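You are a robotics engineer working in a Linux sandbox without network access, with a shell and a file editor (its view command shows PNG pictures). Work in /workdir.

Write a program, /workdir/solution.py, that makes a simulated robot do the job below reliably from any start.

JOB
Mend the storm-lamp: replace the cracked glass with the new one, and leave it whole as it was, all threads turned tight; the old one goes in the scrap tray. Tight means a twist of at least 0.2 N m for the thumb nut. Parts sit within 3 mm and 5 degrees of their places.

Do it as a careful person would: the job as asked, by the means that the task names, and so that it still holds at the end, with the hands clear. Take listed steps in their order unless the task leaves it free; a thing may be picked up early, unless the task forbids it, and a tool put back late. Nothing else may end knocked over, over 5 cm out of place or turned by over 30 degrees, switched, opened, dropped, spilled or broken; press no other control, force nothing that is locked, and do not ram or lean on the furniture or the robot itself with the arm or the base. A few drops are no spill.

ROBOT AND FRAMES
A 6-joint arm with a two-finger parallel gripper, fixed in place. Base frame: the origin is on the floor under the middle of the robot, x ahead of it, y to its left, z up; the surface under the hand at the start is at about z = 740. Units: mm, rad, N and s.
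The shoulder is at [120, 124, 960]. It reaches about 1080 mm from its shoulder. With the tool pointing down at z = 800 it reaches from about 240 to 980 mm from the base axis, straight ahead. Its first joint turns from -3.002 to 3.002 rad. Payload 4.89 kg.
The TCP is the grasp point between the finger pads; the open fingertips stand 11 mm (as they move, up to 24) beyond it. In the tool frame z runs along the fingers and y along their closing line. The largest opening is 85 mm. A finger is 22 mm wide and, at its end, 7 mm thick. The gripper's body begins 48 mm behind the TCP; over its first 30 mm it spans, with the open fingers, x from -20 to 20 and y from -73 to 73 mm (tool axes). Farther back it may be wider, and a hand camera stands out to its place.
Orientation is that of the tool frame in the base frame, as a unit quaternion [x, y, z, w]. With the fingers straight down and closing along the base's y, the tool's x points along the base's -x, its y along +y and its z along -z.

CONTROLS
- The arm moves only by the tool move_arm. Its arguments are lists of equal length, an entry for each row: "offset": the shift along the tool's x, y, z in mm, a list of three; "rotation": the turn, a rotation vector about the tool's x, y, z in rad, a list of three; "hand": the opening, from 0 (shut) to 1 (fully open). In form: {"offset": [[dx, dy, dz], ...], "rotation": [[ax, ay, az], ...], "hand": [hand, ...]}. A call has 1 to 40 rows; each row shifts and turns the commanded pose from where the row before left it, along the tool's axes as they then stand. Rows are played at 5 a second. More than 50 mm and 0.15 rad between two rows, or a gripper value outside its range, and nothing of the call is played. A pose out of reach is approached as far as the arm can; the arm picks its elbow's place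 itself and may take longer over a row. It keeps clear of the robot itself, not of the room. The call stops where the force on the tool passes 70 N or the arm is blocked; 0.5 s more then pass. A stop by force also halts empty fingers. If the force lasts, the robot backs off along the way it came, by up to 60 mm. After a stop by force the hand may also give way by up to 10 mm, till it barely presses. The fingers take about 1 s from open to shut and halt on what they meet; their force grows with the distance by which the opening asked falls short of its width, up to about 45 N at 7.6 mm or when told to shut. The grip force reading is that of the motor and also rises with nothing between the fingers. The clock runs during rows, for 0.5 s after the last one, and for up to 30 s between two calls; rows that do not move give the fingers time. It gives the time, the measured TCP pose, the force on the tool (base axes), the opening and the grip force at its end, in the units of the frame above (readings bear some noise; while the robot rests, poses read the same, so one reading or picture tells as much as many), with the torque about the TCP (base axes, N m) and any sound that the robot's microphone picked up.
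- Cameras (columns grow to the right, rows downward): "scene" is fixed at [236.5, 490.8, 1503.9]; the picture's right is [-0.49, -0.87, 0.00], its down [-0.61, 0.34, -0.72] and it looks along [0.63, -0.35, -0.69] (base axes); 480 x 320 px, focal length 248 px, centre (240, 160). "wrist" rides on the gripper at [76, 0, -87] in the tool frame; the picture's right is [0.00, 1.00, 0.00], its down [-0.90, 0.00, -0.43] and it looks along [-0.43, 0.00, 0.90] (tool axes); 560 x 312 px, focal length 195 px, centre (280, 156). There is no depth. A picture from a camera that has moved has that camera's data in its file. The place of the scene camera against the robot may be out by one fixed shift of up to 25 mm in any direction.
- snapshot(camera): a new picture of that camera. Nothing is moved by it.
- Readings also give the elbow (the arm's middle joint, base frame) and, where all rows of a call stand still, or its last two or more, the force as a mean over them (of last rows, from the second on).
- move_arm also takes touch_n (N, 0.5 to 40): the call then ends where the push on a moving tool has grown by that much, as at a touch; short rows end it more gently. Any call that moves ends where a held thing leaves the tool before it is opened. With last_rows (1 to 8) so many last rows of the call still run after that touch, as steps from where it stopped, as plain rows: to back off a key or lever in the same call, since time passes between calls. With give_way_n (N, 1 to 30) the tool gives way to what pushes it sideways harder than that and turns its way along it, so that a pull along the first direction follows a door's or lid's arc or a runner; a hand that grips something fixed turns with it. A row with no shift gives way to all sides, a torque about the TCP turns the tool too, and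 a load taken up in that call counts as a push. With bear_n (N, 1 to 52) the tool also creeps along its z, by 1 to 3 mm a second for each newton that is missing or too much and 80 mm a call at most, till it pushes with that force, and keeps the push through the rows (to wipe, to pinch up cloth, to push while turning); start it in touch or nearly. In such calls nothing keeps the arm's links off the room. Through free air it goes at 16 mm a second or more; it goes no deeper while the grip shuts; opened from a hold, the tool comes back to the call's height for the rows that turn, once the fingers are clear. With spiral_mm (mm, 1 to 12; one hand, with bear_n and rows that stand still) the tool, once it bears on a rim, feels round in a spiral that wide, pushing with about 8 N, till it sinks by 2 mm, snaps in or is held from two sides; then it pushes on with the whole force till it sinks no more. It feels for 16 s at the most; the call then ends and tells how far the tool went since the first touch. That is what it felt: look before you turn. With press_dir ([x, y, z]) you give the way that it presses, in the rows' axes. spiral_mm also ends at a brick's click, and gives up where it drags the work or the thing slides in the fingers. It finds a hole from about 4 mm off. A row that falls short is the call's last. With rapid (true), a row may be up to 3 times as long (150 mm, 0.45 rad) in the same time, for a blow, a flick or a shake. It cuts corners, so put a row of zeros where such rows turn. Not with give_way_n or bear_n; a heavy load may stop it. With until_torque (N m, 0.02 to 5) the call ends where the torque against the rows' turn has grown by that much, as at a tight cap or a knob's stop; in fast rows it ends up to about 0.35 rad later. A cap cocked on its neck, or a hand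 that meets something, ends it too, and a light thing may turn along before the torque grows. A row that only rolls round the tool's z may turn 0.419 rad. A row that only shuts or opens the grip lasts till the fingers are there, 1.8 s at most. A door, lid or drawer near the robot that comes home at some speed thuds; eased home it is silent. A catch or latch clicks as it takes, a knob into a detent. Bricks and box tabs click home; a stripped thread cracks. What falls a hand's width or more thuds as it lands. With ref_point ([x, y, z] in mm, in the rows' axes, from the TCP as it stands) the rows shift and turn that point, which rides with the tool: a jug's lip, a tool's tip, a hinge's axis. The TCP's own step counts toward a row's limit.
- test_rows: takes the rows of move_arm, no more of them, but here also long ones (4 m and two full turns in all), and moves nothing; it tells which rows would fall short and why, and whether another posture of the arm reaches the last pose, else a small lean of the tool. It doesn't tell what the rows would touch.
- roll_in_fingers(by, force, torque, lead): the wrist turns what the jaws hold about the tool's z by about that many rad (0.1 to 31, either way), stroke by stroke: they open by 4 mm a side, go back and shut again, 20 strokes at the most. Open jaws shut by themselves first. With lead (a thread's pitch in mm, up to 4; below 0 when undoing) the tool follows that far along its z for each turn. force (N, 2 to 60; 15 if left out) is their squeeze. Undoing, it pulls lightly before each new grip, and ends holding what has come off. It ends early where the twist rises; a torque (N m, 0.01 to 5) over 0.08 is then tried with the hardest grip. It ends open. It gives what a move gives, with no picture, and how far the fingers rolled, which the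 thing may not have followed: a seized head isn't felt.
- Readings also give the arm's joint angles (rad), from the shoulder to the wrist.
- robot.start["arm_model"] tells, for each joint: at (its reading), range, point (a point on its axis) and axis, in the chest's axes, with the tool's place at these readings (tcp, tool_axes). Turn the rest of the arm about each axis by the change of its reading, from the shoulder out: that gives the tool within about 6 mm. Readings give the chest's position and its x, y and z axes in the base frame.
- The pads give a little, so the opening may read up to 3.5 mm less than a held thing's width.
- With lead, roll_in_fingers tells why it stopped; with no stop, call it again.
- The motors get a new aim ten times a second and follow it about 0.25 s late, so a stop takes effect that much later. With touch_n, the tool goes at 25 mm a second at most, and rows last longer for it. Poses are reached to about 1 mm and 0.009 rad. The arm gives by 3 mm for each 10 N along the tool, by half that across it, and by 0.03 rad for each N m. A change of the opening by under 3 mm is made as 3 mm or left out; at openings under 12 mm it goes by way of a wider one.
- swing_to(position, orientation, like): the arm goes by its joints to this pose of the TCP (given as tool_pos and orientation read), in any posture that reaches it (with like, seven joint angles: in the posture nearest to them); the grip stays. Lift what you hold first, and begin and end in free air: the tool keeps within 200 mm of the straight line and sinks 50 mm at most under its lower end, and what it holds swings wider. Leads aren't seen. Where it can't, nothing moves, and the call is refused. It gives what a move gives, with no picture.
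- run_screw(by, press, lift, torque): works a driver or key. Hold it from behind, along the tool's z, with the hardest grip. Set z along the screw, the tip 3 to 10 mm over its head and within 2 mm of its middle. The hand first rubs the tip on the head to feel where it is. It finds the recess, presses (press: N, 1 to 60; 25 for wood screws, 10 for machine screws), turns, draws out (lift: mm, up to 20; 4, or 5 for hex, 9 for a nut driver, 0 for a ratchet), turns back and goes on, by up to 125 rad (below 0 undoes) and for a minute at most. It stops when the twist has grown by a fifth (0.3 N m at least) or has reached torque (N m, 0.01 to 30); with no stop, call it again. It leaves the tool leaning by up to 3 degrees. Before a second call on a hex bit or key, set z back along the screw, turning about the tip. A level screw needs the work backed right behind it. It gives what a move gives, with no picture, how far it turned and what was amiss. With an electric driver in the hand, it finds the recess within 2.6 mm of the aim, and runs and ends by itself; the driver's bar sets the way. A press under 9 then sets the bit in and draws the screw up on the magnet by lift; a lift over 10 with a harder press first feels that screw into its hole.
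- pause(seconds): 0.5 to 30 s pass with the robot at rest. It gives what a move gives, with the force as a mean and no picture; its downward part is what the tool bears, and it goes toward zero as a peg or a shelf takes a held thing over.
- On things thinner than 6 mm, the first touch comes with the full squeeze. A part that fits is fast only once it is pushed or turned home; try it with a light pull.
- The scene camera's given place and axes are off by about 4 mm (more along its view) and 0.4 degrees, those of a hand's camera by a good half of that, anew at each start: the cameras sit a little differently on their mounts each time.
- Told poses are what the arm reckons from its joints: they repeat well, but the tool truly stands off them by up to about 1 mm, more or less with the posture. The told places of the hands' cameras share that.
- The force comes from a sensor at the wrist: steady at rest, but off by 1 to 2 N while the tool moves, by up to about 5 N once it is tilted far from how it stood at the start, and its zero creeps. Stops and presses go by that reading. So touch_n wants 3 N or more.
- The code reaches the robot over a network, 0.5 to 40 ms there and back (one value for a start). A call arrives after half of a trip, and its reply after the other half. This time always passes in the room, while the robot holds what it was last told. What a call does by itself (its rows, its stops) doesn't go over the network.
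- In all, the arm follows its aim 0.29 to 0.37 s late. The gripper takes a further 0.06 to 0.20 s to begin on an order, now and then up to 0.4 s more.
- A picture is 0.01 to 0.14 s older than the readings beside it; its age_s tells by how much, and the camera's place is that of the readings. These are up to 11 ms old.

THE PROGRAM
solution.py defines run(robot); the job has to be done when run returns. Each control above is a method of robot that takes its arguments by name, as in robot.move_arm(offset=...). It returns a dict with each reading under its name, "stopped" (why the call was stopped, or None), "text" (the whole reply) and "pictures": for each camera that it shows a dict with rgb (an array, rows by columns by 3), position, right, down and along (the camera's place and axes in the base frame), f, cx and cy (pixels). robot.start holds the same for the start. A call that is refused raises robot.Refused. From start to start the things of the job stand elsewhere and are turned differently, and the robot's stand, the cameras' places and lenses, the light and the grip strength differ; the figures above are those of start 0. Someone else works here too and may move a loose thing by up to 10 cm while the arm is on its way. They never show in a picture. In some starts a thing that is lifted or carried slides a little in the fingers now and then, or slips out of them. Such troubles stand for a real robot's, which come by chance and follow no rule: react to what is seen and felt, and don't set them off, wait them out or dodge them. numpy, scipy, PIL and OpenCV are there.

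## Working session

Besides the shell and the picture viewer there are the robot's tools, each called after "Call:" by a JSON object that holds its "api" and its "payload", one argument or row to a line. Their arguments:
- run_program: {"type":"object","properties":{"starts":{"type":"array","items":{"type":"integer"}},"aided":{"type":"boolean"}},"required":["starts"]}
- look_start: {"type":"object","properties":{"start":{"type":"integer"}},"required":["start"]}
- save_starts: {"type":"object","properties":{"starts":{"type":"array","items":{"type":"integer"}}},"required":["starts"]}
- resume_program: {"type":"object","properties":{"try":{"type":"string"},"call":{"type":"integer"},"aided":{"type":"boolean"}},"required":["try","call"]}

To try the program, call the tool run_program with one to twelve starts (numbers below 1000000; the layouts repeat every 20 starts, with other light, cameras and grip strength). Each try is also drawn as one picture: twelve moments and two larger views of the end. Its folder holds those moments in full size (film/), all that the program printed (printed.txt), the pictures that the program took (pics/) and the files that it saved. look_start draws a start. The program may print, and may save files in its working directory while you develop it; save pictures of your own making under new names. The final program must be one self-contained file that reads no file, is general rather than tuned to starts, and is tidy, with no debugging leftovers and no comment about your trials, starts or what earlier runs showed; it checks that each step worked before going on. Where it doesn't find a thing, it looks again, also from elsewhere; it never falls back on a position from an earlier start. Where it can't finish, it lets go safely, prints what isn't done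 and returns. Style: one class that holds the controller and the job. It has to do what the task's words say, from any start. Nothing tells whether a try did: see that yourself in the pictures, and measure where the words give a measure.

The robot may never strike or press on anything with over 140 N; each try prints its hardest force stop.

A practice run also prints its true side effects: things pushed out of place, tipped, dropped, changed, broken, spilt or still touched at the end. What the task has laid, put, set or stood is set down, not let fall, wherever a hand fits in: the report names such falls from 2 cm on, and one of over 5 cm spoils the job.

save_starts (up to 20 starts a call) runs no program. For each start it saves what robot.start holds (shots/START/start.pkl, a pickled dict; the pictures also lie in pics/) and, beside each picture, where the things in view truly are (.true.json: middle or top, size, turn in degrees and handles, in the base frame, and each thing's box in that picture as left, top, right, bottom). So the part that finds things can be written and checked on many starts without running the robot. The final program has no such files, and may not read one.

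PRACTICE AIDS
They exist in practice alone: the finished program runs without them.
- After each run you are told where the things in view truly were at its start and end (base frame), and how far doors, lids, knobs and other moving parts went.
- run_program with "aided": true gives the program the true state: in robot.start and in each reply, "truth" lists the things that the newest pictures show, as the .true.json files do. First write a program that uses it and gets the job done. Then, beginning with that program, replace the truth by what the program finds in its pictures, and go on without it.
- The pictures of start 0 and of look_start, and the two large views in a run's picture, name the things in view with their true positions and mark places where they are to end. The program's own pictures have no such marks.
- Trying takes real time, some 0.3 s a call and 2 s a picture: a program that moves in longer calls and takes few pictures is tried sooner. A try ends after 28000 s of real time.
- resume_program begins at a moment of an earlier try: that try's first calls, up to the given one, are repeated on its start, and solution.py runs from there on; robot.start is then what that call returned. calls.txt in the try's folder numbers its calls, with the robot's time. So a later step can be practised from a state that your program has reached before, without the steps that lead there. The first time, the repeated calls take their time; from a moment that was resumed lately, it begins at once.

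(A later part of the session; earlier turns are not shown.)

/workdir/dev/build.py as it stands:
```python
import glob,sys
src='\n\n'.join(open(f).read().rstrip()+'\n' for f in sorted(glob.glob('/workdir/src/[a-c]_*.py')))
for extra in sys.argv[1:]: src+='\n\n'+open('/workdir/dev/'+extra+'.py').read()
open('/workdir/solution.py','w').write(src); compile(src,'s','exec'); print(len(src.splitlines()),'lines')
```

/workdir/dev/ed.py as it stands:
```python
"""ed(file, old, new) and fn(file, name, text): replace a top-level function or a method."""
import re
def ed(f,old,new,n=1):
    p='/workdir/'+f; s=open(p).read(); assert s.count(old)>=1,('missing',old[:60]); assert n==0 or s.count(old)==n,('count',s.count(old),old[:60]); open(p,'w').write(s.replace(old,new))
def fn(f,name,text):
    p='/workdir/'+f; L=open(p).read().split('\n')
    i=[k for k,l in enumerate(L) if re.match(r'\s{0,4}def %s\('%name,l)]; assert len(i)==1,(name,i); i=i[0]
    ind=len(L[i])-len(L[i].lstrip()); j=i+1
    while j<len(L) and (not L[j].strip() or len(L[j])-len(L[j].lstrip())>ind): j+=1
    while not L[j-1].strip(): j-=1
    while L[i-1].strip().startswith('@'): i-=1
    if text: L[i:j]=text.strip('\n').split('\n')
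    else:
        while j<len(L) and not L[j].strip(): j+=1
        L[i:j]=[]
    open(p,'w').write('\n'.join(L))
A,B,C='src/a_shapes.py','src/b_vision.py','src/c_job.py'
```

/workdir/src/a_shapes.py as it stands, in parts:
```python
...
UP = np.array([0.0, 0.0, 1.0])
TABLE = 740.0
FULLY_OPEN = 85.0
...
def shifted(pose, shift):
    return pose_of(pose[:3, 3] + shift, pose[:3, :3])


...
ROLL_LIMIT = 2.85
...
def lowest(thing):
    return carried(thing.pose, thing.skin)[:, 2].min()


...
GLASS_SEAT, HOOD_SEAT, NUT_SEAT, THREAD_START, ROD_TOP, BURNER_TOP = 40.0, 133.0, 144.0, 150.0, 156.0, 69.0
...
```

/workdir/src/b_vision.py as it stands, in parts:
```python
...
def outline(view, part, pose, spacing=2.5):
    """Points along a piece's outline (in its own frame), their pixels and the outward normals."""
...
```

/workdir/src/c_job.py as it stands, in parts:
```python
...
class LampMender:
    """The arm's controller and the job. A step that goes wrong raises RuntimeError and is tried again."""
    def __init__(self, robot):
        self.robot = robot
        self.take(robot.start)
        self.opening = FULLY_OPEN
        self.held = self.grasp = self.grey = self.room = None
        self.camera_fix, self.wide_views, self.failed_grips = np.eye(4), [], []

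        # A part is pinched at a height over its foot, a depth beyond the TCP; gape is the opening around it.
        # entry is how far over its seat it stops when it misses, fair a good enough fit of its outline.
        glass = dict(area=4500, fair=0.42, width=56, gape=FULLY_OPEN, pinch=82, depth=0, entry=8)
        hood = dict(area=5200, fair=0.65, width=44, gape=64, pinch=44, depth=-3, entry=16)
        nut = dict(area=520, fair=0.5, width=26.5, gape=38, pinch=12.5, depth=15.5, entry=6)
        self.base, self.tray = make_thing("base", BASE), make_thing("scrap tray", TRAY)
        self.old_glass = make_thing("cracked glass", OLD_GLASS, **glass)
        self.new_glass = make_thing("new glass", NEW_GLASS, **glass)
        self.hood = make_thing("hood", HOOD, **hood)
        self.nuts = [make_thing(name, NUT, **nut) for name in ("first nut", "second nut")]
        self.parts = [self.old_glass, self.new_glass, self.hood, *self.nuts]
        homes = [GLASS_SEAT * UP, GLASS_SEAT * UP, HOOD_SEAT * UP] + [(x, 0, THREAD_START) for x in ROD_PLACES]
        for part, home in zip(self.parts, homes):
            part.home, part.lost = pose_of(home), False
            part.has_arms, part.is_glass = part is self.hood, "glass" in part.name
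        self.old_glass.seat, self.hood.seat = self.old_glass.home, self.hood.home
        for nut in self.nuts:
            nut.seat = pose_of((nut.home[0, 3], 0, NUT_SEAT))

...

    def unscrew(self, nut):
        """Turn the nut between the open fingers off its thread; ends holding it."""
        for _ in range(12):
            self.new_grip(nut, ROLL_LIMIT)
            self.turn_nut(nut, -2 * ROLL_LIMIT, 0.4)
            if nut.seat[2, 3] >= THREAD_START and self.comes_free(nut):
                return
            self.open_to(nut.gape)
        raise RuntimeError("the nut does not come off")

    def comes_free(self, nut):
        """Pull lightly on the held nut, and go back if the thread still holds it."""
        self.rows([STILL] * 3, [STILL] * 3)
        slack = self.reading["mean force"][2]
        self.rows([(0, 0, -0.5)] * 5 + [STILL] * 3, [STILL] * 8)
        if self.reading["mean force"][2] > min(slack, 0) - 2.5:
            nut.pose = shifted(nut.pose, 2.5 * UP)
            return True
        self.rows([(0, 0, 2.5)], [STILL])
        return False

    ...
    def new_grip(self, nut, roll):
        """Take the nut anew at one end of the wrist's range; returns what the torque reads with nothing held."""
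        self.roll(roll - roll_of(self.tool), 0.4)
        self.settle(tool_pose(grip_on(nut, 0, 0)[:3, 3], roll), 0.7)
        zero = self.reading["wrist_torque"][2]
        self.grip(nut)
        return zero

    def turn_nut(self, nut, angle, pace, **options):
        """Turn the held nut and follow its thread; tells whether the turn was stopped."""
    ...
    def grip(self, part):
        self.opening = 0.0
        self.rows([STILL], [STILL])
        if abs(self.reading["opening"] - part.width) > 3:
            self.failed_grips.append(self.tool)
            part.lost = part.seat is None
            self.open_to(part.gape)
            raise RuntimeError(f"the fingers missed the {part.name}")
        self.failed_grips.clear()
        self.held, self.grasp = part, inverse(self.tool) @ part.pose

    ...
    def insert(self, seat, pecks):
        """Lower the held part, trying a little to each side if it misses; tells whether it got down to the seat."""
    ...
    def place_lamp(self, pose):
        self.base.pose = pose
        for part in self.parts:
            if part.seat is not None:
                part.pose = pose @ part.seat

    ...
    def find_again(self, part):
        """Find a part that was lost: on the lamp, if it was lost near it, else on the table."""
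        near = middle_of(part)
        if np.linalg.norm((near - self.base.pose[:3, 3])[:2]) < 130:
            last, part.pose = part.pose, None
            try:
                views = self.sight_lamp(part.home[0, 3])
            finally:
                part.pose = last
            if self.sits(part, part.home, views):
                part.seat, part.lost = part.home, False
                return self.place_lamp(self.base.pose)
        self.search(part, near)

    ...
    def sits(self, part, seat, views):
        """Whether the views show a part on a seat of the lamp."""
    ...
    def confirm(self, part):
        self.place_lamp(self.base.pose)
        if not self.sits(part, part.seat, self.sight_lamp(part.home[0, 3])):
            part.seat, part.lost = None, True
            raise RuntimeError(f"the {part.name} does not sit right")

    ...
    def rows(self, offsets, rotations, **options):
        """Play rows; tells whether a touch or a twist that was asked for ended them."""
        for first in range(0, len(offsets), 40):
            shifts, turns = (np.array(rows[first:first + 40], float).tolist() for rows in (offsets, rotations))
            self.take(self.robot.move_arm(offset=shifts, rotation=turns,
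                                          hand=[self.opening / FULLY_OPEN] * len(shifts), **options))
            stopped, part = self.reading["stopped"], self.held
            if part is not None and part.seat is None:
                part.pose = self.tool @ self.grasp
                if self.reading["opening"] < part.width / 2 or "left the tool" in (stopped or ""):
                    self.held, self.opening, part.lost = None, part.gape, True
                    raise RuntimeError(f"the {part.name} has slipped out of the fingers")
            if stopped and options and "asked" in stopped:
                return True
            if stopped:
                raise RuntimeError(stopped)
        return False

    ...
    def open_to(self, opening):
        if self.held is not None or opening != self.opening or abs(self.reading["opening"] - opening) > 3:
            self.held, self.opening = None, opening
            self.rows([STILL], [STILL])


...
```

```bash
cd /workdir && sed -n 1,281p src/a_shapes.py
```

```text
"""Mend a storm-lamp: take it apart, scrap the cracked glass, fit the new one, and screw it together again.

Units are mm, rad and N. A pose is a 4 x 4 matrix in the base frame. Every part is modelled as a few convex
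pieces; the same models are fitted to the hand camera's pictures and keep the hand clear of the parts.
"""
from functools import lru_cache, partial
from itertools import pairwise, product
from types import SimpleNamespace

import cv2
import numpy as np
from scipy import ndimage
from scipy.linalg import block_diag
from scipy.spatial import ConvexHull
from scipy.spatial.transform import Rotation

UP = np.array([0.0, 0.0, 1.0])
TABLE = 740.0
FULLY_OPEN = 85.0
ROOMY, GRID = 32.0, 4.0


# ------------------------------------------------------------------ poses

def unit(vector):
    return vector / np.linalg.norm(vector)


def pose_of(position=(0, 0, 0), turn=np.eye(3)):
    pose = np.eye(4)
    pose[:3, :3], pose[:3, 3] = turn, position
    return pose


def spin(x=0.0, y=0.0, z=0.0):
    return Rotation.from_rotvec([x, y, z]).as_matrix()


def turn_between(start, end):
    """Rotation vector, in the base frame, that takes one pose's axes to another's."""
    return Rotation.from_matrix(end[:3, :3] @ start[:3, :3].T).as_rotvec()


def apart(first, second):
    return np.linalg.norm(first[:3, 3] - second[:3, 3])


def carried(pose, points):
    return np.asarray(points, float) @ pose[:3, :3].T + pose[:3, 3]


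def shifted(pose, shift):
    return pose_of(pose[:3, 3] + shift, pose[:3, :3])


def turned(pose, turn, pivot):
    return pose_of(pivot + turn @ (pose[:3, 3] - pivot), turn @ pose[:3, :3])


def inverse(pose):
    return np.linalg.inv(pose)


def lean(pose):
    """Angle between a part's own axis and the vertical."""
    return np.arccos(np.clip(pose[2, 2], -1, 1))


def upright(pose):
    """The pose after the least turn that makes its axis vertical."""
    axis = np.cross(pose[:3, 2], UP)
    return turned(pose, spin(*axis * lean(pose) / max(np.linalg.norm(axis), 1e-9)), pose[:3, 3])


def pointing_down(yaw=0.0, pitch=0.0):
    """Tool axes with the fingers down; at yaw 0 the camera faces ahead, and pitch raises the camera's side."""
    return spin(z=yaw) @ spin(y=pitch) @ np.diag([-1.0, 1.0, -1.0])


# ------------------------------------------------------------------ the arm's build

SHOULDER = np.array([60.0, 0.0, 960.0])
SIDE_STEP, WRIST_STEP, TOOL_LENGTH, LONGEST_STRETCH = 133.0, 100.0, 242.0, 802.0
ROLL_LIMIT = 2.85
CAMERA_PLACE = np.array([76.0, 0.0, -87.0])


def wrist_of(position, direction):
    """For a TCP and a direction of the fingers: the tool's x with the last joint at 0, and the wrist's two knuckles."""
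    wrist = position - TOOL_LENGTH * direction
    x, y, _ = wrist - SHOULDER
    swing = np.arctan2(y, x) - np.arcsin(SIDE_STEP / max(np.hypot(x, y), SIDE_STEP))
    side = np.array([-np.sin(swing), np.cos(swing), 0])
    back = unit(np.cross(side, direction))
    return back, wrist + WRIST_STEP * back - np.outer((0, SIDE_STEP), side)


def tool_pose(position, roll, direction=-UP):
    """The tool's pose at a given angle of the last joint."""
    back = wrist_of(position, direction)[0]
    return pose_of(position, np.column_stack([back, np.cross(direction, back), direction]) @ spin(z=roll))


def roll_of(tool):
    back = wrist_of(tool[:3, 3], tool[:3, 2])[0]
    return np.arctan2(-back @ tool[:3, 1], back @ tool[:3, 0])


def reachable(tool):
    nearest = min(np.hypot(*(point - SHOULDER)[:2]) for point in carried(tool, [(0, 0, 0), (0, 0, -TOOL_LENGTH)]))
    stretch = np.linalg.norm(wrist_of(tool[:3, 3], tool[:3, 2])[1][1] - SHOULDER)
    return nearest > 240 and stretch < LONGEST_STRETCH and abs(roll_of(tool)) < 2.95


def within_reach(tool):
    """The same pose, drawn towards the middle of the arm's range as far as it has to be."""
    roll, outward = np.clip(roll_of(tool), -2.9, 2.9), unit((tool[:3, 3] - SHOULDER) * (1, 1, 0))
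    middle = SHOULDER + 450 * outward + 90 * UP
    while not reachable(tool) and np.linalg.norm(middle - tool[:3, 3]) > 30:
        tool = tool_pose(tool[:3, 3] + 10 * unit(middle - tool[:3, 3]) * (1, 1, 0.2), roll, tool[:3, 2])
    return tool


def blended(start, goal, share):
    position, direction = ((1 - share) * start[:3, column] + share * goal[:3, column] for column in (3, 2))
    return tool_pose(position, (1 - share) * roll_of(start) + share * roll_of(goal), unit(direction))


def poses_between(start, goal, stride, turn=0.135):
    """Tool poses at most a stride and a turn apart that lead to a goal within the last joint's range."""
    count = max(apart(start, goal) / stride, 1)
    while True:
        count = int(np.ceil(count))
        poses = [blended(start, goal, (index + 1) / count) for index in range(count)]
        widest = max(np.linalg.norm(turn_between(*pair)) for pair in pairwise([start] + poses))
        if widest <= turn:
            return poses
        count *= widest / turn


# ------------------------------------------------------------------ models

def piece(stuff, points):
    points = np.asarray(points, float)
    return SimpleNamespace(stuff=stuff, points=points, faces=np.unique(ConvexHull(points).equations.round(4), axis=0))


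def ring(radius, height, x, sides):
    angles = np.arange(sides) * 2 * np.pi / sides
    return np.c_[x + radius * np.cos(angles), radius * np.sin(angles), np.full(sides, height)]


def lathed(stuff, *profile, x=0.0):
    """A convex round piece through (radius, height) pairs."""
    sides = 48 if profile[0][0] > 20 else 24
    return piece(stuff, np.vstack([ring(radius, height, x, sides) for radius, height in profile]))


def mark(stuff, radius, height, x=0.0, facing=0):
    """A circle on the piece listed before it, seen from above (facing 1), from below (-1) or from both sides."""
    return SimpleNamespace(stuff=stuff, points=ring(radius, height, x, 48), faces=None, facing=facing)


def prism(stuff, half_width, *corners):
    """A convex piece with (y, z) corners that reaches half_width to both sides along x."""
    return piece(stuff, [(x, y, z) for x in (-half_width, half_width) for y, z in corners])


def box(stuff, *spans):
    return piece(stuff, list(product(*spans)))


def distance_outside(pieces, points):
    return np.min([(points @ part.faces[:, :3].T + part.faces[:, 3]).max(axis=-1)
                   for part in pieces if part.faces is not None], axis=0)


def skin_of(pieces, spacing):
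    """Points spread over the surface of some pieces."""
    found = []
    for part in pieces:
        if part.faces is not None:
            low, high = part.points.min(axis=0), part.points.max(axis=0)
            axes = [np.linspace(a, b, int((b - a) / spacing) + 2) for a, b in zip(low, high)]
            grid = np.stack(np.meshgrid(*axes), axis=-1).reshape(-1, 3)
            depth = distance_outside([part], grid)
            found += [grid[(depth < 0.1) & (depth > -0.6 * spacing)], part.points[::1 + len(part.points) // 24]]
    return np.vstack(found)


def make_thing(name, pieces, **traits):
    """A thing on the table, with its surface points and a grid of distances from it."""
    corners = np.vstack([part.points for part in pieces])
    low, high = corners.min(axis=0) - ROOMY, corners.max(axis=0) + ROOMY
    grid = np.stack(np.meshgrid(*[np.arange(a, b + GRID, GRID) for a, b in zip(low, high)], indexing="ij"), axis=-1)
    return SimpleNamespace(name=name, pieces=pieces, colour=pieces[0].stuff, skin=skin_of(pieces, 10), corner=low,
                           height=corners[:, 2].max(), radius=np.hypot(corners[:, 0], corners[:, 1]).max(),
                           field=np.array([distance_outside(pieces, slab) for slab in grid]),
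                           sides=ConvexHull(corners).equations[:, :3], pose=None, seat=None, **traits)


def distance_to(thing, points):
    cells = (carried(inverse(thing.pose), points) - thing.corner) / GRID
    return ndimage.map_coordinates(thing.field, cells.T, order=1, cval=ROOMY)


def lowest(thing):
    return carried(thing.pose, thing.skin)[:, 2].min()


def highest(thing):
    return carried(thing.pose, thing.skin)[:, 2].max()


def middle_of(thing):
    return carried(thing.pose, [0, 0, thing.height / 2])


def resting(thing):
    """The nearest pose in which a thing lies on the table with a side of its hull."""
    side = min(thing.sides @ thing.pose[:3, :3].T, key=lambda normal: normal[2])
    pose = turned(thing.pose, Rotation.align_vectors([-UP], [side])[0].as_matrix(), middle_of(thing))
    return shifted(pose, (TABLE - carried(pose, thing.skin)[:, 2].min()) * UP)


def end_for_end(thing):
    return thing.pose @ pose_of(thing.height * UP, spin(x=np.pi))


# Each part has its origin in the middle of its foot; the lamp's x runs through both rods, the hood's along its arms.
ROD_PLACES = (-60.0, 60.0)
GLASS_SEAT, HOOD_SEAT, NUT_SEAT, THREAD_START, ROD_TOP, BURNER_TOP = 40.0, 133.0, 144.0, 150.0, 156.0, 69.0
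BASE = [lathed("red", (76.6, 0), (76, 26), (68, 40)), lathed("brass", (32.8, 40), (32.8, 48)),
        mark("vague", 30, 48), lathed("vague", (22, 40), (6, BURNER_TOP))]
for place in ROD_PLACES:
    BASE += [lathed("steel", (5.2, 40), (5.2, 44), x=place), lathed("vague", (3, 44), (3, 137), x=place),
             lathed("steel", (7, 137), (7, 141), x=place), lathed("steel", (3, 144), (3, ROD_TOP), x=place)]
HOOD = [lathed("red", (24, 0), (24, 7)), lathed("red", (35.9, 7.5), (35.9, 11), (19, 17)),
        box("red", (-70.9, 70.9), (-11.2, 11.2), (8, 11)),
        *[mark("hole", 3.8, 9.5, x=place) for place in ROD_PLACES],
        lathed("red", (19, 17), (19, 42.5)), lathed("red", (22, 42.5), (22, 45), (3, 51))]
NUT = [lathed("brass", (7, 0), (7, 7)), mark("hole", 2.9, 0, facing=-1),
       lathed("brass", (13.1, 7), (13.1, 18)), mark("hole", 2.9, 18, facing=1)]
RIMS = [mark(stuff, radius, height) for height in (0, 100) for stuff, radius in (("rim", 28), ("mouth", 25))]
NEW_GLASS, OLD_GLASS = ([lathed(stuff, (28, 0), (28, 100)), *RIMS] for stuff in ("tint", "sooty"))
TRAY = [box("tray", (-65, 65), (-75, 75), (0, 4))]
for edge in (-1, 1):
    TRAY += [box("tray", (-65, 65), (70 * edge, 75 * edge), (0, 30)),
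             box("tray", (60 * edge, 65 * edge), (-75, 75), (0, 30))]
WRIST = [lathed("hand", (42, -66), (42, -150)), lathed("hand", (60, -150), (60, -300)),
         lathed("hand", (33, -76), (33, -125), x=70), box("hand", (-62, 0), (-26, 26), (-80, -150))]


def finger_reach(opening):
    """How far the fingertips stand beyond the TCP."""
    return np.interp(opening, [0, 27, 40, 56, 70, 85], [23.7, 23.5, 22.1, 19.6, 16.0, 10.7])


def finger_pieces(opening):
    gap, tip = opening / 2, finger_reach(opening)
    outlines = [(11, (gap, tip), (gap + 7.5, tip), (gap + 7.5, tip - 38), (gap, tip - 38)),
                (7, (gap + 7, tip - 2), (gap + 13, tip - 6), (gap + 14, tip - 42), (gap + 7, tip - 42)),
                (19, (gap + 5, tip - 43), (gap + 12, tip - 40), (gap + 30, tip - 48), (gap + 32, tip - 60),
                 (50, -76), (12, -76))]
    return [prism("hand", half_width, *[(side * y, z) for y, z in corners])
            for side in (-1, 1) for half_width, *corners in outlines] + [
        box("hand", (-20, 20), (-20, 20), (-63, -76))]


def grip_on(part, turn, slant):
    """The tool pose that pinches a part across its axis, drawn back as far as the pads need to clear the table."""
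    tool = part.pose @ pose_of(part.pinch * UP, pointing_down(turn, slant)) @ pose_of(-part.depth * UP)
    side = np.array([-np.sign(tool[2, 0]), 0, 1])
    corner = side * (11, 0, finger_reach(part.width))
    way = tool[:3, :3] @ (corner - 3 * side - part.depth * UP)
    return shifted(tool, -way * np.clip((TABLE + 2 - carried(tool, corner)[2]) / max(-way[2], 1), 0, 1))


@lru_cache
def hand_skin(opening):
    return np.vstack([skin_of(finger_pieces(opening), 9), skin_of(WRIST, 20)])
```

```bash
cd /workdir && cp -r src src_032 && cat > /tmp/e1.py <<'EOF'
import sys; sys.path.insert(0,'/workdir/dev')
from ed import *
ed(C,'''        # entry is how far over its seat it stops when it misses, fair a good enough fit of its outline.
        glass = dict(area=4500, fair=0.42, width=56, gape=FULLY_OPEN, pinch=82, depth=0, entry=8)
        hood = dict(area=5200, fair=0.65, width=44, gape=64, pinch=44, depth=-3, entry=16)
        nut = dict(area=520, fair=0.5, width=26.5, gape=38, pinch=12.5, depth=15.5, entry=6)
''','''        # entry is how far over its seat it stops when it misses, thread how far it can be screwed down from there,
        # and fair a good enough fit of its outline.
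        glass = dict(area=4500, fair=0.42, width=56, gape=FULLY_OPEN, pinch=82, depth=0, entry=8, thread=0)
        hood = dict(area=5200, fair=0.65, width=44, gape=64, pinch=44, depth=-3, entry=16, thread=0)
        nut = dict(area=520, fair=0.5, width=26.5, gape=38, pinch=12.5, depth=15.5, entry=6, thread=6)
''')
fn(C,'unscrew','''
    def unscrew(self, nut):
        """Turn the nut between the open fingers off its thread; ends holding it."""
        for _ in range(12):
            self.new_grip(nut, ROLL_LIMIT)
            if self.comes_free(nut):
                return
            self.turn_nut(nut, -2 * ROLL_LIMIT, 0.4)
            if self.comes_free(nut):
                return
            self.open_to(nut.gape)
        raise RuntimeError("the nut does not come off")
''')
ed(C,'''        """Pull lightly on the held nut, and go back if the thread still holds it."""
''','''        """Pull lightly on a held nut that is at the end of its thread, and go back if the thread still holds it."""
        if nut.seat[2, 3] < THREAD_START:
            return False
''')
ed(C,'''            part.lost = part.seat is None
''','''            part.seat, part.lost = None, True
''')
ed(C,'''            if self.sits(part, part.home, views):
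                part.seat, part.lost = part.home, False
                return self.place_lamp(self.base.pose)
''','''            for seat in (shifted(part.home, -sunk * UP) for sunk in range(0, part.thread + 1, 3)):
                if self.sits(part, seat, views):
                    part.seat, part.lost = seat, False
                    return self.place_lamp(self.base.pose)
''')
ed(C,'''                part.pose = self.tool @ self.grasp
                if self.reading["opening"] < part.width / 2 or "left the tool" in (stopped or ""):
                    self.held, self.opening, part.lost = None, part.gape, True
                    raise RuntimeError(f"the {part.name} has slipped out of the fingers")
''','''                part.pose = self.tool @ self.grasp
            if part is not None and (self.reading["opening"] < part.width / 2 or "left the tool" in (stopped or "")):
                self.held, self.opening, part.seat, part.lost = None, part.gape, None, True
                raise RuntimeError(f"the {part.name} has slipped out of the fingers")
''')
EOF
python /tmp/e1.py && python dev/build.py && cat dev/drop.py dev/probe.py | head -80; ls dev
```

```text
1457 lines
# ---- development: let parts fall on purpose, then recover
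_rng = None
def _drop(self, part, tilt, height):
    self.fetch(part)
    spots = np.c_[MAP_X.ravel(), MAP_Y.ravel()]
    room = self.room.ravel() - part.radius
    for thing in self.known(part):
        room = np.minimum(room, np.linalg.norm(spots - thing.pose[:2, 3], axis=1) - thing.radius - part.radius)
    fs = np.linalg.norm(spots - SHOULDER[:2], axis=1)
    spot = spots[(np.linalg.norm(spots - part.pose[:2, 3], axis=1) + 5 * np.maximum(_rng.uniform(70, 130) - room, 0) + 1000 * (abs(fs - 580) > 150)).argmin()]
    for _ in range(200):
        a = _rng.uniform(0, 6.28)
        tool = tool_pose(np.array([*spot, 900.]), _rng.uniform(-2, 2), spin(np.cos(a) * tilt, np.sin(a) * tilt, 0) @ -UP)
        tool[2, 3] += TABLE + height - carried(tool @ self.grasp, part.skin)[:, 2].min()
        if reachable(tool) and self.clearance(tool, part.gape) > 15: break
    self.travel(tool)
    self.open_to(part.gape); part.lost = True
    self.recover()
    _say(self, 'DROPPED', part.name, tilt, height)
def _again(self, part):
    def step():
        if part.lost: self.find_again(part)
        self.make_ready(part)
    ok = self.succeeds('right the ' + part.name, step)
    self.look()
    _say(self, 'RIGHTED' if ok else 'FAILED', part.name, _p(part.pose), _true(part))
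    return ok
def _mend(self):
    global _rng
    _rng = np.random.default_rng(int(self.robot.start['pictures']['wrist']['rgb'].sum()) + SEED)
    self.succeeds('lamp', self.find_lamp); self.succeeds('rest', self.find_rest)
    if WHAT == 'glass':
        part = self.new_glass
    else:
        for part in (self.nuts[:1] if WHAT == 'nut' else (*self.nuts, self.hood)):
            self.succeeds('off', partial(self.take_off, part))
    for n in range(TIMES):
        try:
            _drop(self, part, _rng.uniform(*TILT), _rng.uniform(*HEIGHT))
        except RuntimeError as e:
            print('drop failed', e); self.recover()
        if not _again(self, part): break
LampMender.mend = _mend
def _yaw(self, nut):
    r = self.robot.snapshot(camera='wrist')
    c = [t for t in r.get('truth', []) if 'nut' in t['name']]
    if not c: return None
    return min(c, key=lambda t: np.linalg.norm(np.array(t['centre']) - middle_of(nut)))['yaw']
def _mend(self):
    self.find_lamp()
    for k, nut in enumerate(self.nuts):
        self.sight_lamp(nut.home[0, 3]); self.reach_for(nut)
        self.new_grip(nut, 0.0); print(nut.name, 'finished yaw', _yaw(self, nut))
        for pace in (0.005, 0.015, 0.04):
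            out = []
            for limit in (0.1, 0.2, 0.3, 0.4):
                self.open_to(nut.gape); self.new_grip(nut, 0.3)
                self.roll(-0.75, 0.2, LEAD); self.roll(0.1, 0.1, LEAD); self.pause(); y1 = _yaw(self, nut); r0 = roll_of(self.tool)
                n = 40; stopped = False
                self.roll(0.04, 0.04)
                if pace < 0.02: self.roll(0.1, 0.04)
                while not stopped and roll_of(self.tool) - r0 < 1.1:
                    base = self.reading['wrist_torque'][2]
                    stopped = self.roll(pace * 39.9, pace, LEAD, until_torque=limit)
                out.append((limit, y1, _yaw(self, nut), round(float(np.degrees(roll_of(self.tool) - r0))), round(base, 2), self.reading['wrist_torque'][2], stopped))
            print(' pace', pace, *out)
        self.let_go()
def _pause(self):
    return float(np.mean([self.robot.pause(seconds=0.5)['wrist_torque'][2] for _ in range(3)]))
LampMender.mend = _mend; LampMender.pause = _pause
base.py
build.py
cfg.py
dims.py
dl.sh
drop.py
drop2.py
ed.py
eg.py
ev.py
geo.py
lib.py
log.py
lose.py
mont.py
probe.py
rv.py
shots.py
summ.py
vt.py
```

```bash
cd /workdir && cat > /tmp/e2.py <<'EOF'
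import sys; sys.path.insert(0,'/workdir/dev')
from ed import *
fn(C,'holds_up','''
    def holds_up(self, step, part=None):
        """Whether the later steps depend on one that has failed; a part seen to be off the lamp is not in their way."""
        if step in (self.take_off, self.scrap):
            return lowest(part) > TABLE + GLASS_SEAT / 2
        return step != self.screw_on
''')
EOF
python /tmp/e2.py && cat > dev/doubt.py <<'EOF'
# ---- development: provoke doubts about a nut's seat
_S = {'lift': 0, 'turn': 0, 'again': 0}
_lift0, _turn0, _off0 = LampMender.lift, LampMender.turn_nut, LampMender.take_off
def _lift1(self, height):
    part = self.held
    if part is self.nuts[0] and _S['lift'] == 0:
        _S['lift'] = 1
        _lift0(self, lowest(part) + 2)
        self.open_to(part.gape); part.lost = True
        raise RuntimeError('let fall on the rod on purpose')
    return _lift0(self, height)
def _turn1(self, nut, angle, pace, **k):
    r = _turn0(self, nut, angle, pace, **k)
    if abs(angle) > 5:
        _S['turn'] += 1
        if _S['turn'] in (1, 11, 17, 25):
            self.held, self.opening, nut.seat, nut.lost = None, nut.gape, None, True
            raise RuntimeError('doubt on purpose')
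    return r
def _off1(self, part):
    _off0(self, part)
    if part is self.nuts[1] and _S['again'] == 0:
        _S['again'] = 1
        part.seat = part.home; self.place_lamp(self.base.pose)
        raise RuntimeError('believed seated on purpose')
LampMender.lift, LampMender.turn_nut, LampMender.take_off = _lift1, _turn1, _off1
EOF
python dev/build.py log doubt
```

```text
1572 lines
```

Call:
{"api": "run_program", "payload": {
  "starts": [3,11,16],
  "aided": true
}}

```text
start 3: the program ran to its end; ended at 927 s after 509 calls; force stops 0; side effects: none; picture: runs/043_start3/film.png
truly, at the start (base frame, mm): new glass middle [615.0, 102.0, 790.0], turned -9.0 degrees; storm-lamp hood middle [600.0, 260.0, 899.0], turned -90.0 degrees; thumb nut middle [600.0, 320.0, 893.0], turned -90.0 degrees; thumb nut middle [600.0, 200.0, 893.0], turned -90.0 degrees; cracked glass middle [600.0, 260.0, 830.0], turned -90.0 degrees; scrap tray top [580.0, 545.0, 744.0], turned -60.0 degrees
truly, at the end (base frame, mm): new glass middle [601.0, 259.0, 830.0], turned -22.0 degrees; storm-lamp hood middle [600.0, 260.0, 899.0], turned -89.0 degrees; thumb nut middle [599.0, 319.0, 893.0], turned 141.0 degrees; thumb nut middle [601.0, 199.0, 893.0], turned 21.0 degrees; cracked glass middle [582.0, 545.0, 794.0], turned -104.0 degrees; scrap tray top [580.0, 545.0, 744.0], turned -60.0 degrees; storm-lamp base middle [600.0, 259.0, 818.0], turned -89.0 degrees
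Setback (take off the first nut): doubt on purpose.
Setback (take off the first nut): let fall on the rod on purpose.
Setback (take off the second nut): doubt on purpose.
Setback (take off the second nut): believed seated on purpose.
Setback (take off the second nut): the fingers missed the second nut.
Setback (screw the first nut tight): doubt on purpose.
Setback (screw the second nut tight): doubt on purpose.
The lamp is mended and the cracked glass is scrapped.

start 11: the program ran to its end; ended at 916 s after 527 calls; force stops 0; side effects: none; picture: runs/043_start11/film.png
truly, at the start (base frame, mm): new glass middle [593.0, 180.0, 790.0], turned 94.0 degrees; storm-lamp hood middle [600.0, 310.0, 899.0], turned -90.0 degrees; thumb nut middle [600.0, 370.0, 893.0], turned -90.0 degrees; thumb nut middle [600.0, 250.0, 893.0], turned -90.0 degrees; cracked glass middle [600.0, 310.0, 830.0], turned -90.0 degrees; scrap tray top [721.0, 546.0, 744.0], turned -111.0 degrees
truly, at the end (base frame, mm): new glass middle [598.0, 308.0, 830.0], turned 118.0 degrees; storm-lamp hood middle [598.0, 308.0, 899.0], turned -92.0 degrees; thumb nut middle [600.0, 369.0, 893.0], turned 129.0 degrees; thumb nut middle [597.0, 249.0, 893.0], turned -5.0 degrees; cracked glass middle [720.0, 545.0, 794.0], turned -111.0 degrees; scrap tray top [721.0, 546.0, 744.0], turned -111.0 degrees; storm-lamp base middle [598.0, 309.0, 818.0], turned -91.0 degrees
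Setback (take off the first nut): doubt on purpose.
Setback (take off the first nut): let fall on the rod on purpose.
Setback (take off the second nut): doubt on purpose.
Setback (take off the second nut): believed seated on purpose.
Setback (take off the second nut): the fingers missed the second nut.
Setback (screw the first nut tight): doubt on purpose.
Setback (screw the second nut tight): doubt on purpose.
The lamp is mended and the cracked glass is scrapped.

start 16: the program ran to its end; ended at 945 s after 534 calls; force stops 0; side effects: none; picture: runs/043_start16/film.png
truly, at the start (base frame, mm): new glass middle [576.0, 144.0, 790.0], turned 80.0 degrees; storm-lamp hood middle [600.0, 310.0, 899.0], turned -90.0 degrees; thumb nut middle [600.0, 370.0, 893.0], turned -90.0 degrees; thumb nut middle [600.0, 250.0, 893.0], turned -90.0 degrees; cracked glass middle [600.0, 310.0, 830.0], turned -90.0 degrees; scrap tray top [585.0, 603.0, 744.0], turned -93.0 degrees
truly, at the end (base frame, mm): new glass middle [599.0, 310.0, 830.0], turned 81.0 degrees; storm-lamp hood middle [598.0, 311.0, 899.0], turned -90.0 degrees; thumb nut middle [599.0, 370.0, 893.0], turned 166.0 degrees; thumb nut middle [599.0, 250.0, 893.0], turned 13.0 degrees; cracked glass middle [585.0, 606.0, 794.0], turned -94.0 degrees; scrap tray top [585.0, 603.0, 744.0], turned -93.0 degrees; storm-lamp base middle [599.0, 310.0, 818.0], turned -90.0 degrees
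Setback (take off the first nut): doubt on purpose.
Setback (take off the first nut): let fall on the rod on purpose.
Setback (take off the second nut): doubt on purpose.
Setback (take off the second nut): believed seated on purpose.
Setback (take off the second nut): the fingers missed the second nut.
Setback (screw the first nut tight): doubt on purpose.
Setback (screw the second nut tight): doubt on purpose.
The lamp is mended and the cracked glass is scrapped.
```

```bash
cd /workdir && for s in 3 11 16; do echo == $s; grep -n -E "Setback|sits|comes_free|examine|> search|> find_again" runs/043_start$s/log.txt | cut -c1-170 | head -60; done; grep -B3 -A22 "screw the first nut tight" runs/043_start3/log.txt | cut -c1-170
```

```text
== 3
6:   30 c17 p9   > search new glass
7:   42 c23 p12    examine new glass True at [620.4  98.6 790. ] (614.7 101.8 740.0 h-164.7 l0.0) err[-0.3 -0.2 -0. ] y-9.0 t0 [0.77, 0.77, 0.77, 0.77, 0.77, 0.76, 0.76, 
17:   67 c37 p16   comes_free first nut False [-0.64, 0.57, 0.37] 
19:Setback (take off the first nut): doubt on purpose.
22:   73 c40 p16   > find_again first nut
25:   84 c46 p18    sits first nut False (-60.2 0.5 145.4 h-1.1 l0.8) err[-0.1  0.  -0.1] y-124.0 t0 [0.77]
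26:   84 c46 p18    sits first nut True (-60.2 0.4 145.4 h-1.0 l0.8) err[-0.1  0.  -0.1] y-124.0 t0 [0.76]
35:  102 c57 p22   comes_free first nut False [-1.17, 1.37, 0.62] 
37:  106 c58 p22   comes_free first nut False None 
39:  113 c61 p22   comes_free first nut False [-1.26, 1.44, 0.05] 
41:  116 c62 p22   comes_free first nut False None 
43:  124 c66 p22   comes_free first nut False [-1.11, 1.04, 0.09] 
45:  128 c67 p22   comes_free first nut False None 
47:  134 c70 p22   comes_free first nut False [-0.8, 1.09, 0.01] 
49:  142 c74 p22   comes_free first nut False None 
52:  157 c84 p22   comes_free first nut False None 
54:  165 c88 p22   comes_free first nut False None 
56:  178 c96 p22   comes_free first nut False None 
58:  186 c99 p22   comes_free first nut True [0.03, 0.1, -0.83] 
59:Setback (take off the first nut): let fall on the rod on purpose.
62:  191 c103 p22   > find_again first nut
64:  200 c108 p24    sits first nut True (-60.0 0.2 150.4 h-0.2 l1.0) err[ 0.5 -0.2  4.3] y33.0 t0 [0.86]
73:  221 c121 p28   comes_free first nut True [-1.38, 2.12, -1.0] 
88:  255 c142 p34   comes_free second nut False [-0.41, 0.93, 0.29] 
90:  259 c143 p34   comes_free second nut False None 
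92:  265 c146 p34   comes_free second nut False [-0.42, 1.02, 0.43] 
94:  269 c147 p34   comes_free second nut False None 
96:  275 c150 p34   comes_free second nut False [-0.37, 0.47, 0.54] 
98:  280 c151 p34   comes_free second nut False None 
100:  288 c155 p34   comes_free second nut False [-0.63, 1.04, 0.74] 
102:Setback (take off the second nut): doubt on purpose.
105:  295 c158 p34   > find_again second nut
108:  305 c164 p36    sits second nut True (59.5 -0.4 148.1 h0.2 l0.6) err[-0.1  0.  -0.4] y136.0 t0 [0.76]
117:  328 c179 p40   comes_free second nut False None 
119:  337 c183 p40   comes_free second nut False None 
121:  349 c190 p40   comes_free second nut False None 
123:  357 c194 p40   comes_free second nut False None 
125:  369 c201 p40   comes_free second nut False None 
127:  376 c204 p40   comes_free second nut True [-0.23, 0.2, -0.5] 
133:Setback (take off the second nut): believed seated on purpose.
144:Setback (take off the second nut): the fingers missed the second nut.
147:  423 c235 p46   > find_again second nut
150:  436 c241 p48    sits second nut False (60.4 -1.1 145.9 h0.2 l0.2) err[ 84.6  61.8 150. ] y-47.0 t0 [0.14]
151:  436 c241 p48    sits second nut False (60.6 -1.0 145.1 h0.0 l0.2) err[ 84.6  61.8 150. ] y-47.0 t0 [0.14]
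152:  436 c241 p48    sits second nut False (61.0 -0.8 143.9 h-0.4 l0.0) err[ 84.6  61.8 150. ] y-47.0 t0 [0.12]
153:  436 c241 p48    > search second nut
155:  449 c247 p51     examine second nut True at [514.1 137.6 749. ] (515.8 136.8 740.0 h-0.3 l0.0) err[-0.2 -0.2  0. ] y-47.0 t0 [0.76, 0.76, 0.61, 0.57, 0.35, 0.42, 0.
198:  574 c312 p72   sits new glass True (-0.2 1.0 39.2 h-0.0 l0.0) err[-1.2 -0.9 -0. ] y-22.0 t0 [0.7]
213:  624 c342 p80   sits hood True (-0.4 -0.0 132.3 h-0.3 l0.1) err[-0.4 -0.6 -0.5] y-89.0 t0 [0.94]
233:Setback (screw the first nut tight): doubt on purpose.
236:  690 c379 p86   > find_again first nut
239:  703 c385 p88    sits first nut True (-60.1 0.4 147.7 h0.3 l0.8) err[-0.6 -0.6  0.3] y-92.0 t0 [0.76]
241:  710 c389 p90   sits first nut True (-60.0 0.6 147.3 h-0.6 l0.9) err[-0.6 -0.1  3. ] y-92.0 t0 [0.89]
262:  773 c424 p94   sits first nut True (-60.2 0.1 143.9 h-0.5 l0.9) err[-0.1 -0.4 -0. ] y141.0 t0 [0.87]
284:Setback (screw the second nut tight): doubt on purpose.
287:  848 c465 p100   > find_again second nut
290:  861 c471 p102    sits second nut False (59.6 0.4 146.2 h-0.4 l0.3) err[-0.6  0.3  0.4] y179.0 t0 [0.73]
291:  861 c471 p102    sits second nut True (59.6 0.4 146.2 h-0.4 l0.3) err[-0.6  0.3  0.4] y179.0 t0 [0.73]
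293:  868 c475 p104   sits second nut True (59.8 -0.2 146.4 h-0.2 l0.7) err[-0.4  0.1  1. ] y179.0 t0 [0.82]
310:  918 c503 p108   sits second nut True (59.7 -0.1 144.2 h-1.1 l0.8) err[-0.4 -0.3  0. ] y21.0 t0 [0.79]
== 11
6:   28 c17 p9   > search new glass
7:   40 c23 p12    examine new glass True at [604.1 169.9 790. ] (592.1 180.1 740.0 h-117.5 l0.0) err[-0.9  0.1 -0. ] y94.0 t0 [0.77, 0.77, 0.77, 0.77, 0.77, 0.77, 0.78, 
17:   66 c37 p16   comes_free first nut False [0.1, -1.36, 0.1] 
19:Setback (take off the first nut): doubt on purpose.
22:   73 c40 p16   > find_again first nut
25:   83 c46 p18    sits first nut False (-60.5 0.8 145.1 h0.6 l0.5) err[-0.9  0.4 -0.1] y-123.0 t0 [0.83]
26:   83 c46 p18    sits first nut False (-60.4 1.1 144.5 h0.5 l0.4) err[-0.9  0.4 -0.1] y-123.0 t0 [0.81]
27:   83 c46 p18    sits first nut True (-60.3 1.1 144.4 h0.5 l0.3) err[-0.9  0.4 -0.1] y-123.0 t0 [0.81]
36:  101 c57 p22   comes_free first nut False [0.5, -0.67, -0.63] 
38:  105 c58 p22   comes_free first nut False None 
40:  112 c62 p22   comes_free first nut False [1.08, -2.1, -0.25] 
42:  116 c63 p22   comes_free first nut False None 
44:  124 c67 p22   comes_free first nut False [-0.26, -0.31, -0.02] 
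46:  128 c68 p22   comes_free first nut False None 
48:  134 c71 p22   comes_free first nut False [-0.28, -0.33, -0.41] 
50:  137 c72 p22   comes_free first nut False None 
52:  144 c76 p22   comes_free first nut False [0.24, -0.37, 0.31] 
54:  148 c77 p22   comes_free first nut False None 
56:  154 c80 p22   comes_free first nut False [-0.04, -0.74, 0.06] 
58:  158 c81 p22   comes_free first nut False None 
60:  164 c84 p22   comes_free first nut False [-0.17, -0.61, 0.01] 
62:  170 c87 p22   comes_free first nut True [-0.04, -0.97, -0.72] 
63:Setback (take off the first nut): let fall on the rod on purpose.
66:  175 c91 p22   > find_again first nut
68:  184 c96 p24    sits first nut True (-60.4 0.6 150.5 h-0.5 l0.5) err[-0.8  0.9  4.6] y2.0 t0 [0.82]
78:  209 c113 p28   comes_free first nut True [0.23, -0.75, -1.08] 
93:  248 c137 p34   comes_free second nut False [-1.02, -2.24, -0.07] 
95:  251 c138 p34   comes_free second nut False None 
97:  259 c142 p34   comes_free second nut False [0.42, -2.79, -0.1] 
99:  262 c143 p34   comes_free second nut False None 
101:  268 c146 p34   comes_free second nut False [0.03, -2.21, -0.2] 
103:Setback (take off the second nut): doubt on purpose.
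106:  276 c149 p34   > find_again second nut
109:  285 c155 p36    sits second nut False (59.2 0.6 146.9 h0.2 l0.3) err[-1.2  0.6 -0.3] y169.0 t0 [0.68]
110:  285 c155 p36    sits second nut True (59.1 0.6 146.8 h0.2 l0.3) err[-1.2  0.6 -0.3] y169.0 t0 [0.69]
120:  306 c170 p40   comes_free second nut False [0.08, -1.58, -0.19] 
122:  311 c171 p40   comes_free second nut False None 
124:  318 c174 p40   comes_free second nut False [-0.02, -1.57, -0.23] 
126:  322 c175 p40   comes_free second nut False None 
128:  328 c178 p40   comes_free second nut False [-0.66, -0.79, -0.26] 
130:  331 c179 p40   comes_free second nut False None 
132:  338 c183 p40   comes_free second nut False [0.01, -1.51, -0.04] 
134:  346 c186 p40   comes_free second nut True [-0.9, -0.51, -0.77] 
140:Setback (take off the second nut): believed seated on purpose.
150:Setback (take off the second nut): the fingers missed the second nut.
153:  387 c214 p46   > find_again second nut
156:  398 c219 p48    sits second nut False (58.0 2.5 148.7 h-0.1 l0.2) err[107.8  44.  150. ] y-50.0 t0 [0.09]
157:  398 c219 p48    sits second nut False (57.5 0.5 143.8 h0.1 l0.1) err[107.8  44.  150. ] y-50.0 t0 [0.13]
158:  398 c219 p48    sits second nut False (59.2 0.9 141.5 h0.2 l0.1) err[107.8  44.  150. ] y-50.0 t0 [0.12]
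159:  398 c219 p48    > search second nut
160:  412 c225 p51     examine second nut True at [486.8 206.9 749. ] (489.5 205.1 740.0 h128.8 l0.0) err[-0.5  0.1  0. ] y-50.0 t0 [0.41, 0.38, 0.82, 0.8, 0.38, 0.39, 0.
203:  533 c295 p72   sits new glass True (0.6 0.4 39.5 h0.0 l0.0) err[-0.8  1.2  0. ] y119.0 t0 [0.68]
218:  584 c324 p80   sits hood True (0.6 -0.2 133.0 h-0.2 l0.4) err[-0.7  0.1 -0.5] y-91.0 t0 [0.95]
239:Setback (screw the first nut tight): doubt on purpose.
242:  643 c364 p86   > find_again first nut
244:  655 c369 p88    sits first nut True (-60.3 0.5 148.6 h-0.2 l0.2) err[-1.3 -0.6  0.2] y-138.0 t0 [0.77]
246:  662 c373 p90   sits first nut True (-60.0 0.9 148.0 h-0.8 l0.3) err[-1.7  0.1  2. ] y-138.0 t0 [0.88]
268:  732 c411 p94   sits first nut True (-60.3 0.2 143.5 h-0.3 l0.5) err[-1.1  0.3 -0. ] y130.0 t0 [0.86]
300:Setback (screw the second nut tight): doubt on purpose.
303:  831 c481 p100   > find_again second nut
== 16
6:   29 c17 p9   > search new glass
7:   41 c23 p12    examine new glass True at [581.5 133.8 790. ] (575.8 143.2 740.0 h129.9 l0.0) err[-0.2 -0.8 -0. ] y80.0 t0 [0.75, 0.75, 0.76, 0.76, 0.74, 0.75, 0.75, 0
17:   66 c35 p16   comes_free first nut False [0.1, -0.57, -0.29] 
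19:Setback (take off the first nut): doubt on purpose.
22:   73 c38 p16   > find_again first nut
25:   83 c44 p18    sits first nut False (-60.0 -0.5 146.0 h-0.4 l0.3) err[-0.2 -0.3 -0.1] y-124.0 t0 [0.74]
26:   83 c44 p18    sits first nut True (-60.0 -0.5 145.9 h-0.3 l0.3) err[-0.2 -0.3 -0.1] y-124.0 t0 [0.74]
35:  101 c55 p22   comes_free first nut False [0.7, -1.28, 0.1] 
37:  106 c56 p22   comes_free first nut False None 
40:  117 c63 p22   comes_free first nut False [-0.53, 0.37, -0.34] 
42:  120 c64 p22   comes_free first nut False None 
44:  127 c67 p22   comes_free first nut False [-0.89, 0.94, -0.17] 
46:  131 c68 p22   comes_free first nut False None 
48:  139 c71 p22   comes_free first nut False [-0.4, 0.35, -0.16] 
50:  146 c75 p22   comes_free first nut False None 
52:  158 c82 p22   comes_free first nut False None 
54:  166 c86 p22   comes_free first nut False None 
56:  178 c93 p22   comes_free first nut False None 
58:  186 c96 p22   comes_free first nut True [0.03, 0.12, -1.18] 
59:Setback (take off the first nut): let fall on the rod on purpose.
62:  190 c100 p22   > find_again first nut
64:  199 c105 p24    sits first nut True (-60.2 0.2 150.6 h-0.1 l0.4) err[ 0.4 -1.5  4.6] y38.0 t0 [0.79]
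73:  221 c118 p28   comes_free first nut True [0.44, 0.32, -1.31] 
88:  255 c139 p34   comes_free second nut False [-0.51, 0.08, -0.19] 
90:  259 c140 p34   comes_free second nut False None 
92:  265 c143 p34   comes_free second nut False [0.1, -0.07, -0.19] 
94:  270 c144 p34   comes_free second nut False None 
96:  277 c147 p34   comes_free second nut False [0.06, 0.02, -0.24] 
98:  280 c148 p34   comes_free second nut False None 
100:  286 c151 p34   comes_free second nut False [-0.07, 0.56, -0.14] 
102:Setback (take off the second nut): doubt on purpose.
105:  293 c154 p34   > find_again second nut
108:  303 c160 p36    sits second nut True (59.1 0.4 147.9 h-0.1 l0.6) err[-0.1 -1.1 -0.4] y136.0 t0 [0.73]
117:  326 c174 p40   comes_free second nut False None 
119:  334 c178 p40   comes_free second nut False None 
121:  346 c186 p40   comes_free second nut False None 
123:  354 c190 p40   comes_free second nut False None 
125:  367 c198 p40   comes_free second nut False None 
127:  374 c201 p40   comes_free second nut True [-0.16, 0.18, -1.06] 
133:Setback (take off the second nut): believed seated on purpose.
144:Setback (take off the second nut): the fingers missed the second nut.
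147:  419 c231 p46   > find_again second nut
150:  431 c237 p48    sits second nut False (58.5 3.9 150.5 h0.1 l0.1) err[107.7  44.1 150. ] y-48.0 t0 [0.1]
151:  431 c237 p48    sits second nut False (52.6 -0.2 145.2 h0.3 l0.1) err[107.7  44.1 150. ] y-48.0 t0 [0.15]
152:  431 c237 p48    sits second nut False (54.4 -1.9 139.1 h-0.1 l0.1) err[107.7  44.1 150. ] y-48.0 t0 [0.15]
153:  431 c237 p48    > search second nut
154:  445 c243 p51     examine second nut True at [488.4 205.7 749. ] (491.2 204.4 740.0 h-114.3 l0.0) err[ 0.2 -0.6  0. ] y-48.0 t0 [0.82, 0.81, 0.85, 0.82, 0.79, 0.82, 
197:  570 c312 p72   sits new glass True (-0.1 0.3 39.7 h0.0 l0.0) err[-0.7 -0.9  0. ] y81.0 t0 [0.67]
202:  582 c319 p75   > search hood
203:  593 c326 p78    examine hood True at [542.8 -71.9 765.5] (547.9 -77.7 740.0 h178.8 l0.0) err[-0.1 -0.7  0.5] y-1.0 t0 [0.94, 0.94, 0.86, 0.86, 0.07, 0.09, 0.95, 0.9
216:  638 c353 p84   sits hood True (-0.7 -0.5 132.7 h-0.1 l0.4) err[ 0.5 -1.6 -0.5] y-90.0 t0 [0.97]
236:Setback (screw the first nut tight): doubt on purpose.
239:  705 c394 p90   > find_again first nut
241:  718 c400 p92    sits first nut True (-60.3 0.2 147.9 h0.1 l0.6) err[ 0.4 -0.6  0.3] y-66.0 t0 [0.8]
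243:  725 c404 p94   sits first nut True (-60.0 1.1 147.6 h-0.5 l0.5) err[-0.6  0.   3. ] y-66.0 t0 [0.89]
269:  790 c444 p98   sits first nut True (-60.3 0.2 143.8 h-0.3 l0.7) err[-0.5 -1.  -0. ] y167.0 t0 [0.85]
291:Setback (screw the second nut tight): doubt on purpose.
294:  866 c487 p104   > find_again second nut
297:  878 c493 p106    sits second nut False (59.6 0.8 146.4 h0.6 l0.5) err[-0.1 -0.2  0.4] y176.0 t0 [0.7]
298:  878 c493 p106    sits second nut True (59.5 0.8 146.4 h0.5 l0.5) err[-0.1 -0.2  0.4] y176.0 t0 [0.7]
  676 c372 p86   turn_nut first nut False by 5.70 z148.19 roll 2.85 T0.01 F[-0.8, -0.1, 3.9] 
  683 c376 p86   grip first nut o26.8 g46.8 F[-0.2, 1.8, 1.2] 
  687 c377 p86   turn_nut first nut False by 5.70 z147.28 roll 2.85 T0.02 F[-1.9, 3.8, 2.9] 
Setback (screw the first nut tight): doubt on purpose.
  687 c377 p86  > recover
  690 c379 p86  > screw_on first nut
  690 c379 p86   > find_again first nut
  690 c379 p86    route n2 top 960 min 9.6 hood
  703 c385 p88    fit_lamp n2 (600.0 259.4 740.0 h-90.0 l0.0) err[-0.  -0.6 -0. ] y-90.0 t0 [0.81, 0.81]
  703 c385 p88    sits first nut True (-60.1 0.4 147.7 h0.3 l0.8) err[-0.6 -0.6  0.3] y-92.0 t0 [0.76]
  710 c389 p90   fit_lamp n2 (599.9 259.9 740.0 h-89.5 l0.0) err[-0.1 -0.1 -0. ] y-90.0 t0 [0.79, 0.79]
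  710 c389 p90   sits first nut True (-60.0 0.6 147.3 h-0.6 l0.9) err[-0.6 -0.1  3. ] y-92.0 t0 [0.89]
  710 c389 p90   choose_grip first nut 0.0 (599.4 319.9 918.0 h113.0 l180.0) roll 1.49 in part (0.0 0.0 28.0 h-157.5 l180.0) 
  714 c392 p91   fit_lamp n1 (599.6 260.6 740.0 h-89.5 l0.0) err[-0.4  0.6 -0. ] y-90.0 t0 [0.88, 0.86]
  714 c392 p91   locate first nut True (599.4 319.9 890.0 h-89.5 l0.0) err[-0.6 -0.1  3. ] y-92.0 t0 [0.88, 0.86]
  716 c393 p91   feel False (599.9 319.6 918.4 h113.0 l180.0) F[-0.3, -0.8, 1.5] 
  716 c394 p92   fit_lamp n1 (599.3 260.9 740.0 h-89.5 l0.0) err[-0.7  0.9 -0. ] y-90.0 t0 [0.67, 0.7]
  716 c394 p92   locate first nut True (599.4 319.9 890.0 h-89.5 l0.0) err[-0.6 -0.1  3. ] y-92.0 t0 [0.67, 0.7]
  721 c396 p92   grip first nut o26.8 g46.7 F[-0.2, -0.6, 1.5] 
  724 c397 p92   turn_nut first nut False by 5.70 z149.09 roll 2.85 T0.01 F[-1.2, -0.4, 3.0] 
  732 c401 p92   grip first nut o26.8 g46.7 F[0.2, -0.6, 1.2] 
  735 c402 p92   turn_nut first nut False by 5.70 z148.19 roll 2.85 T0.02 F[0.4, -0.6, 4.0] 
  742 c405 p92   grip first nut o26.8 g46.8 F[0.0, -0.7, 1.6] 
  746 c406 p92   turn_nut first nut False by 5.70 z147.28 roll 2.85 T0.01 F[0.4, -0.4, 4.1] 
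  754 c411 p92   grip first nut o26.8 g46.6 F[-0.6, -2.0, 1.2] 
  757 c412 p92   turn_nut first nut True by 5.70 z146.65 roll 1.07 T-0.19 F[-1.2, 0.1, 1.2] 
```

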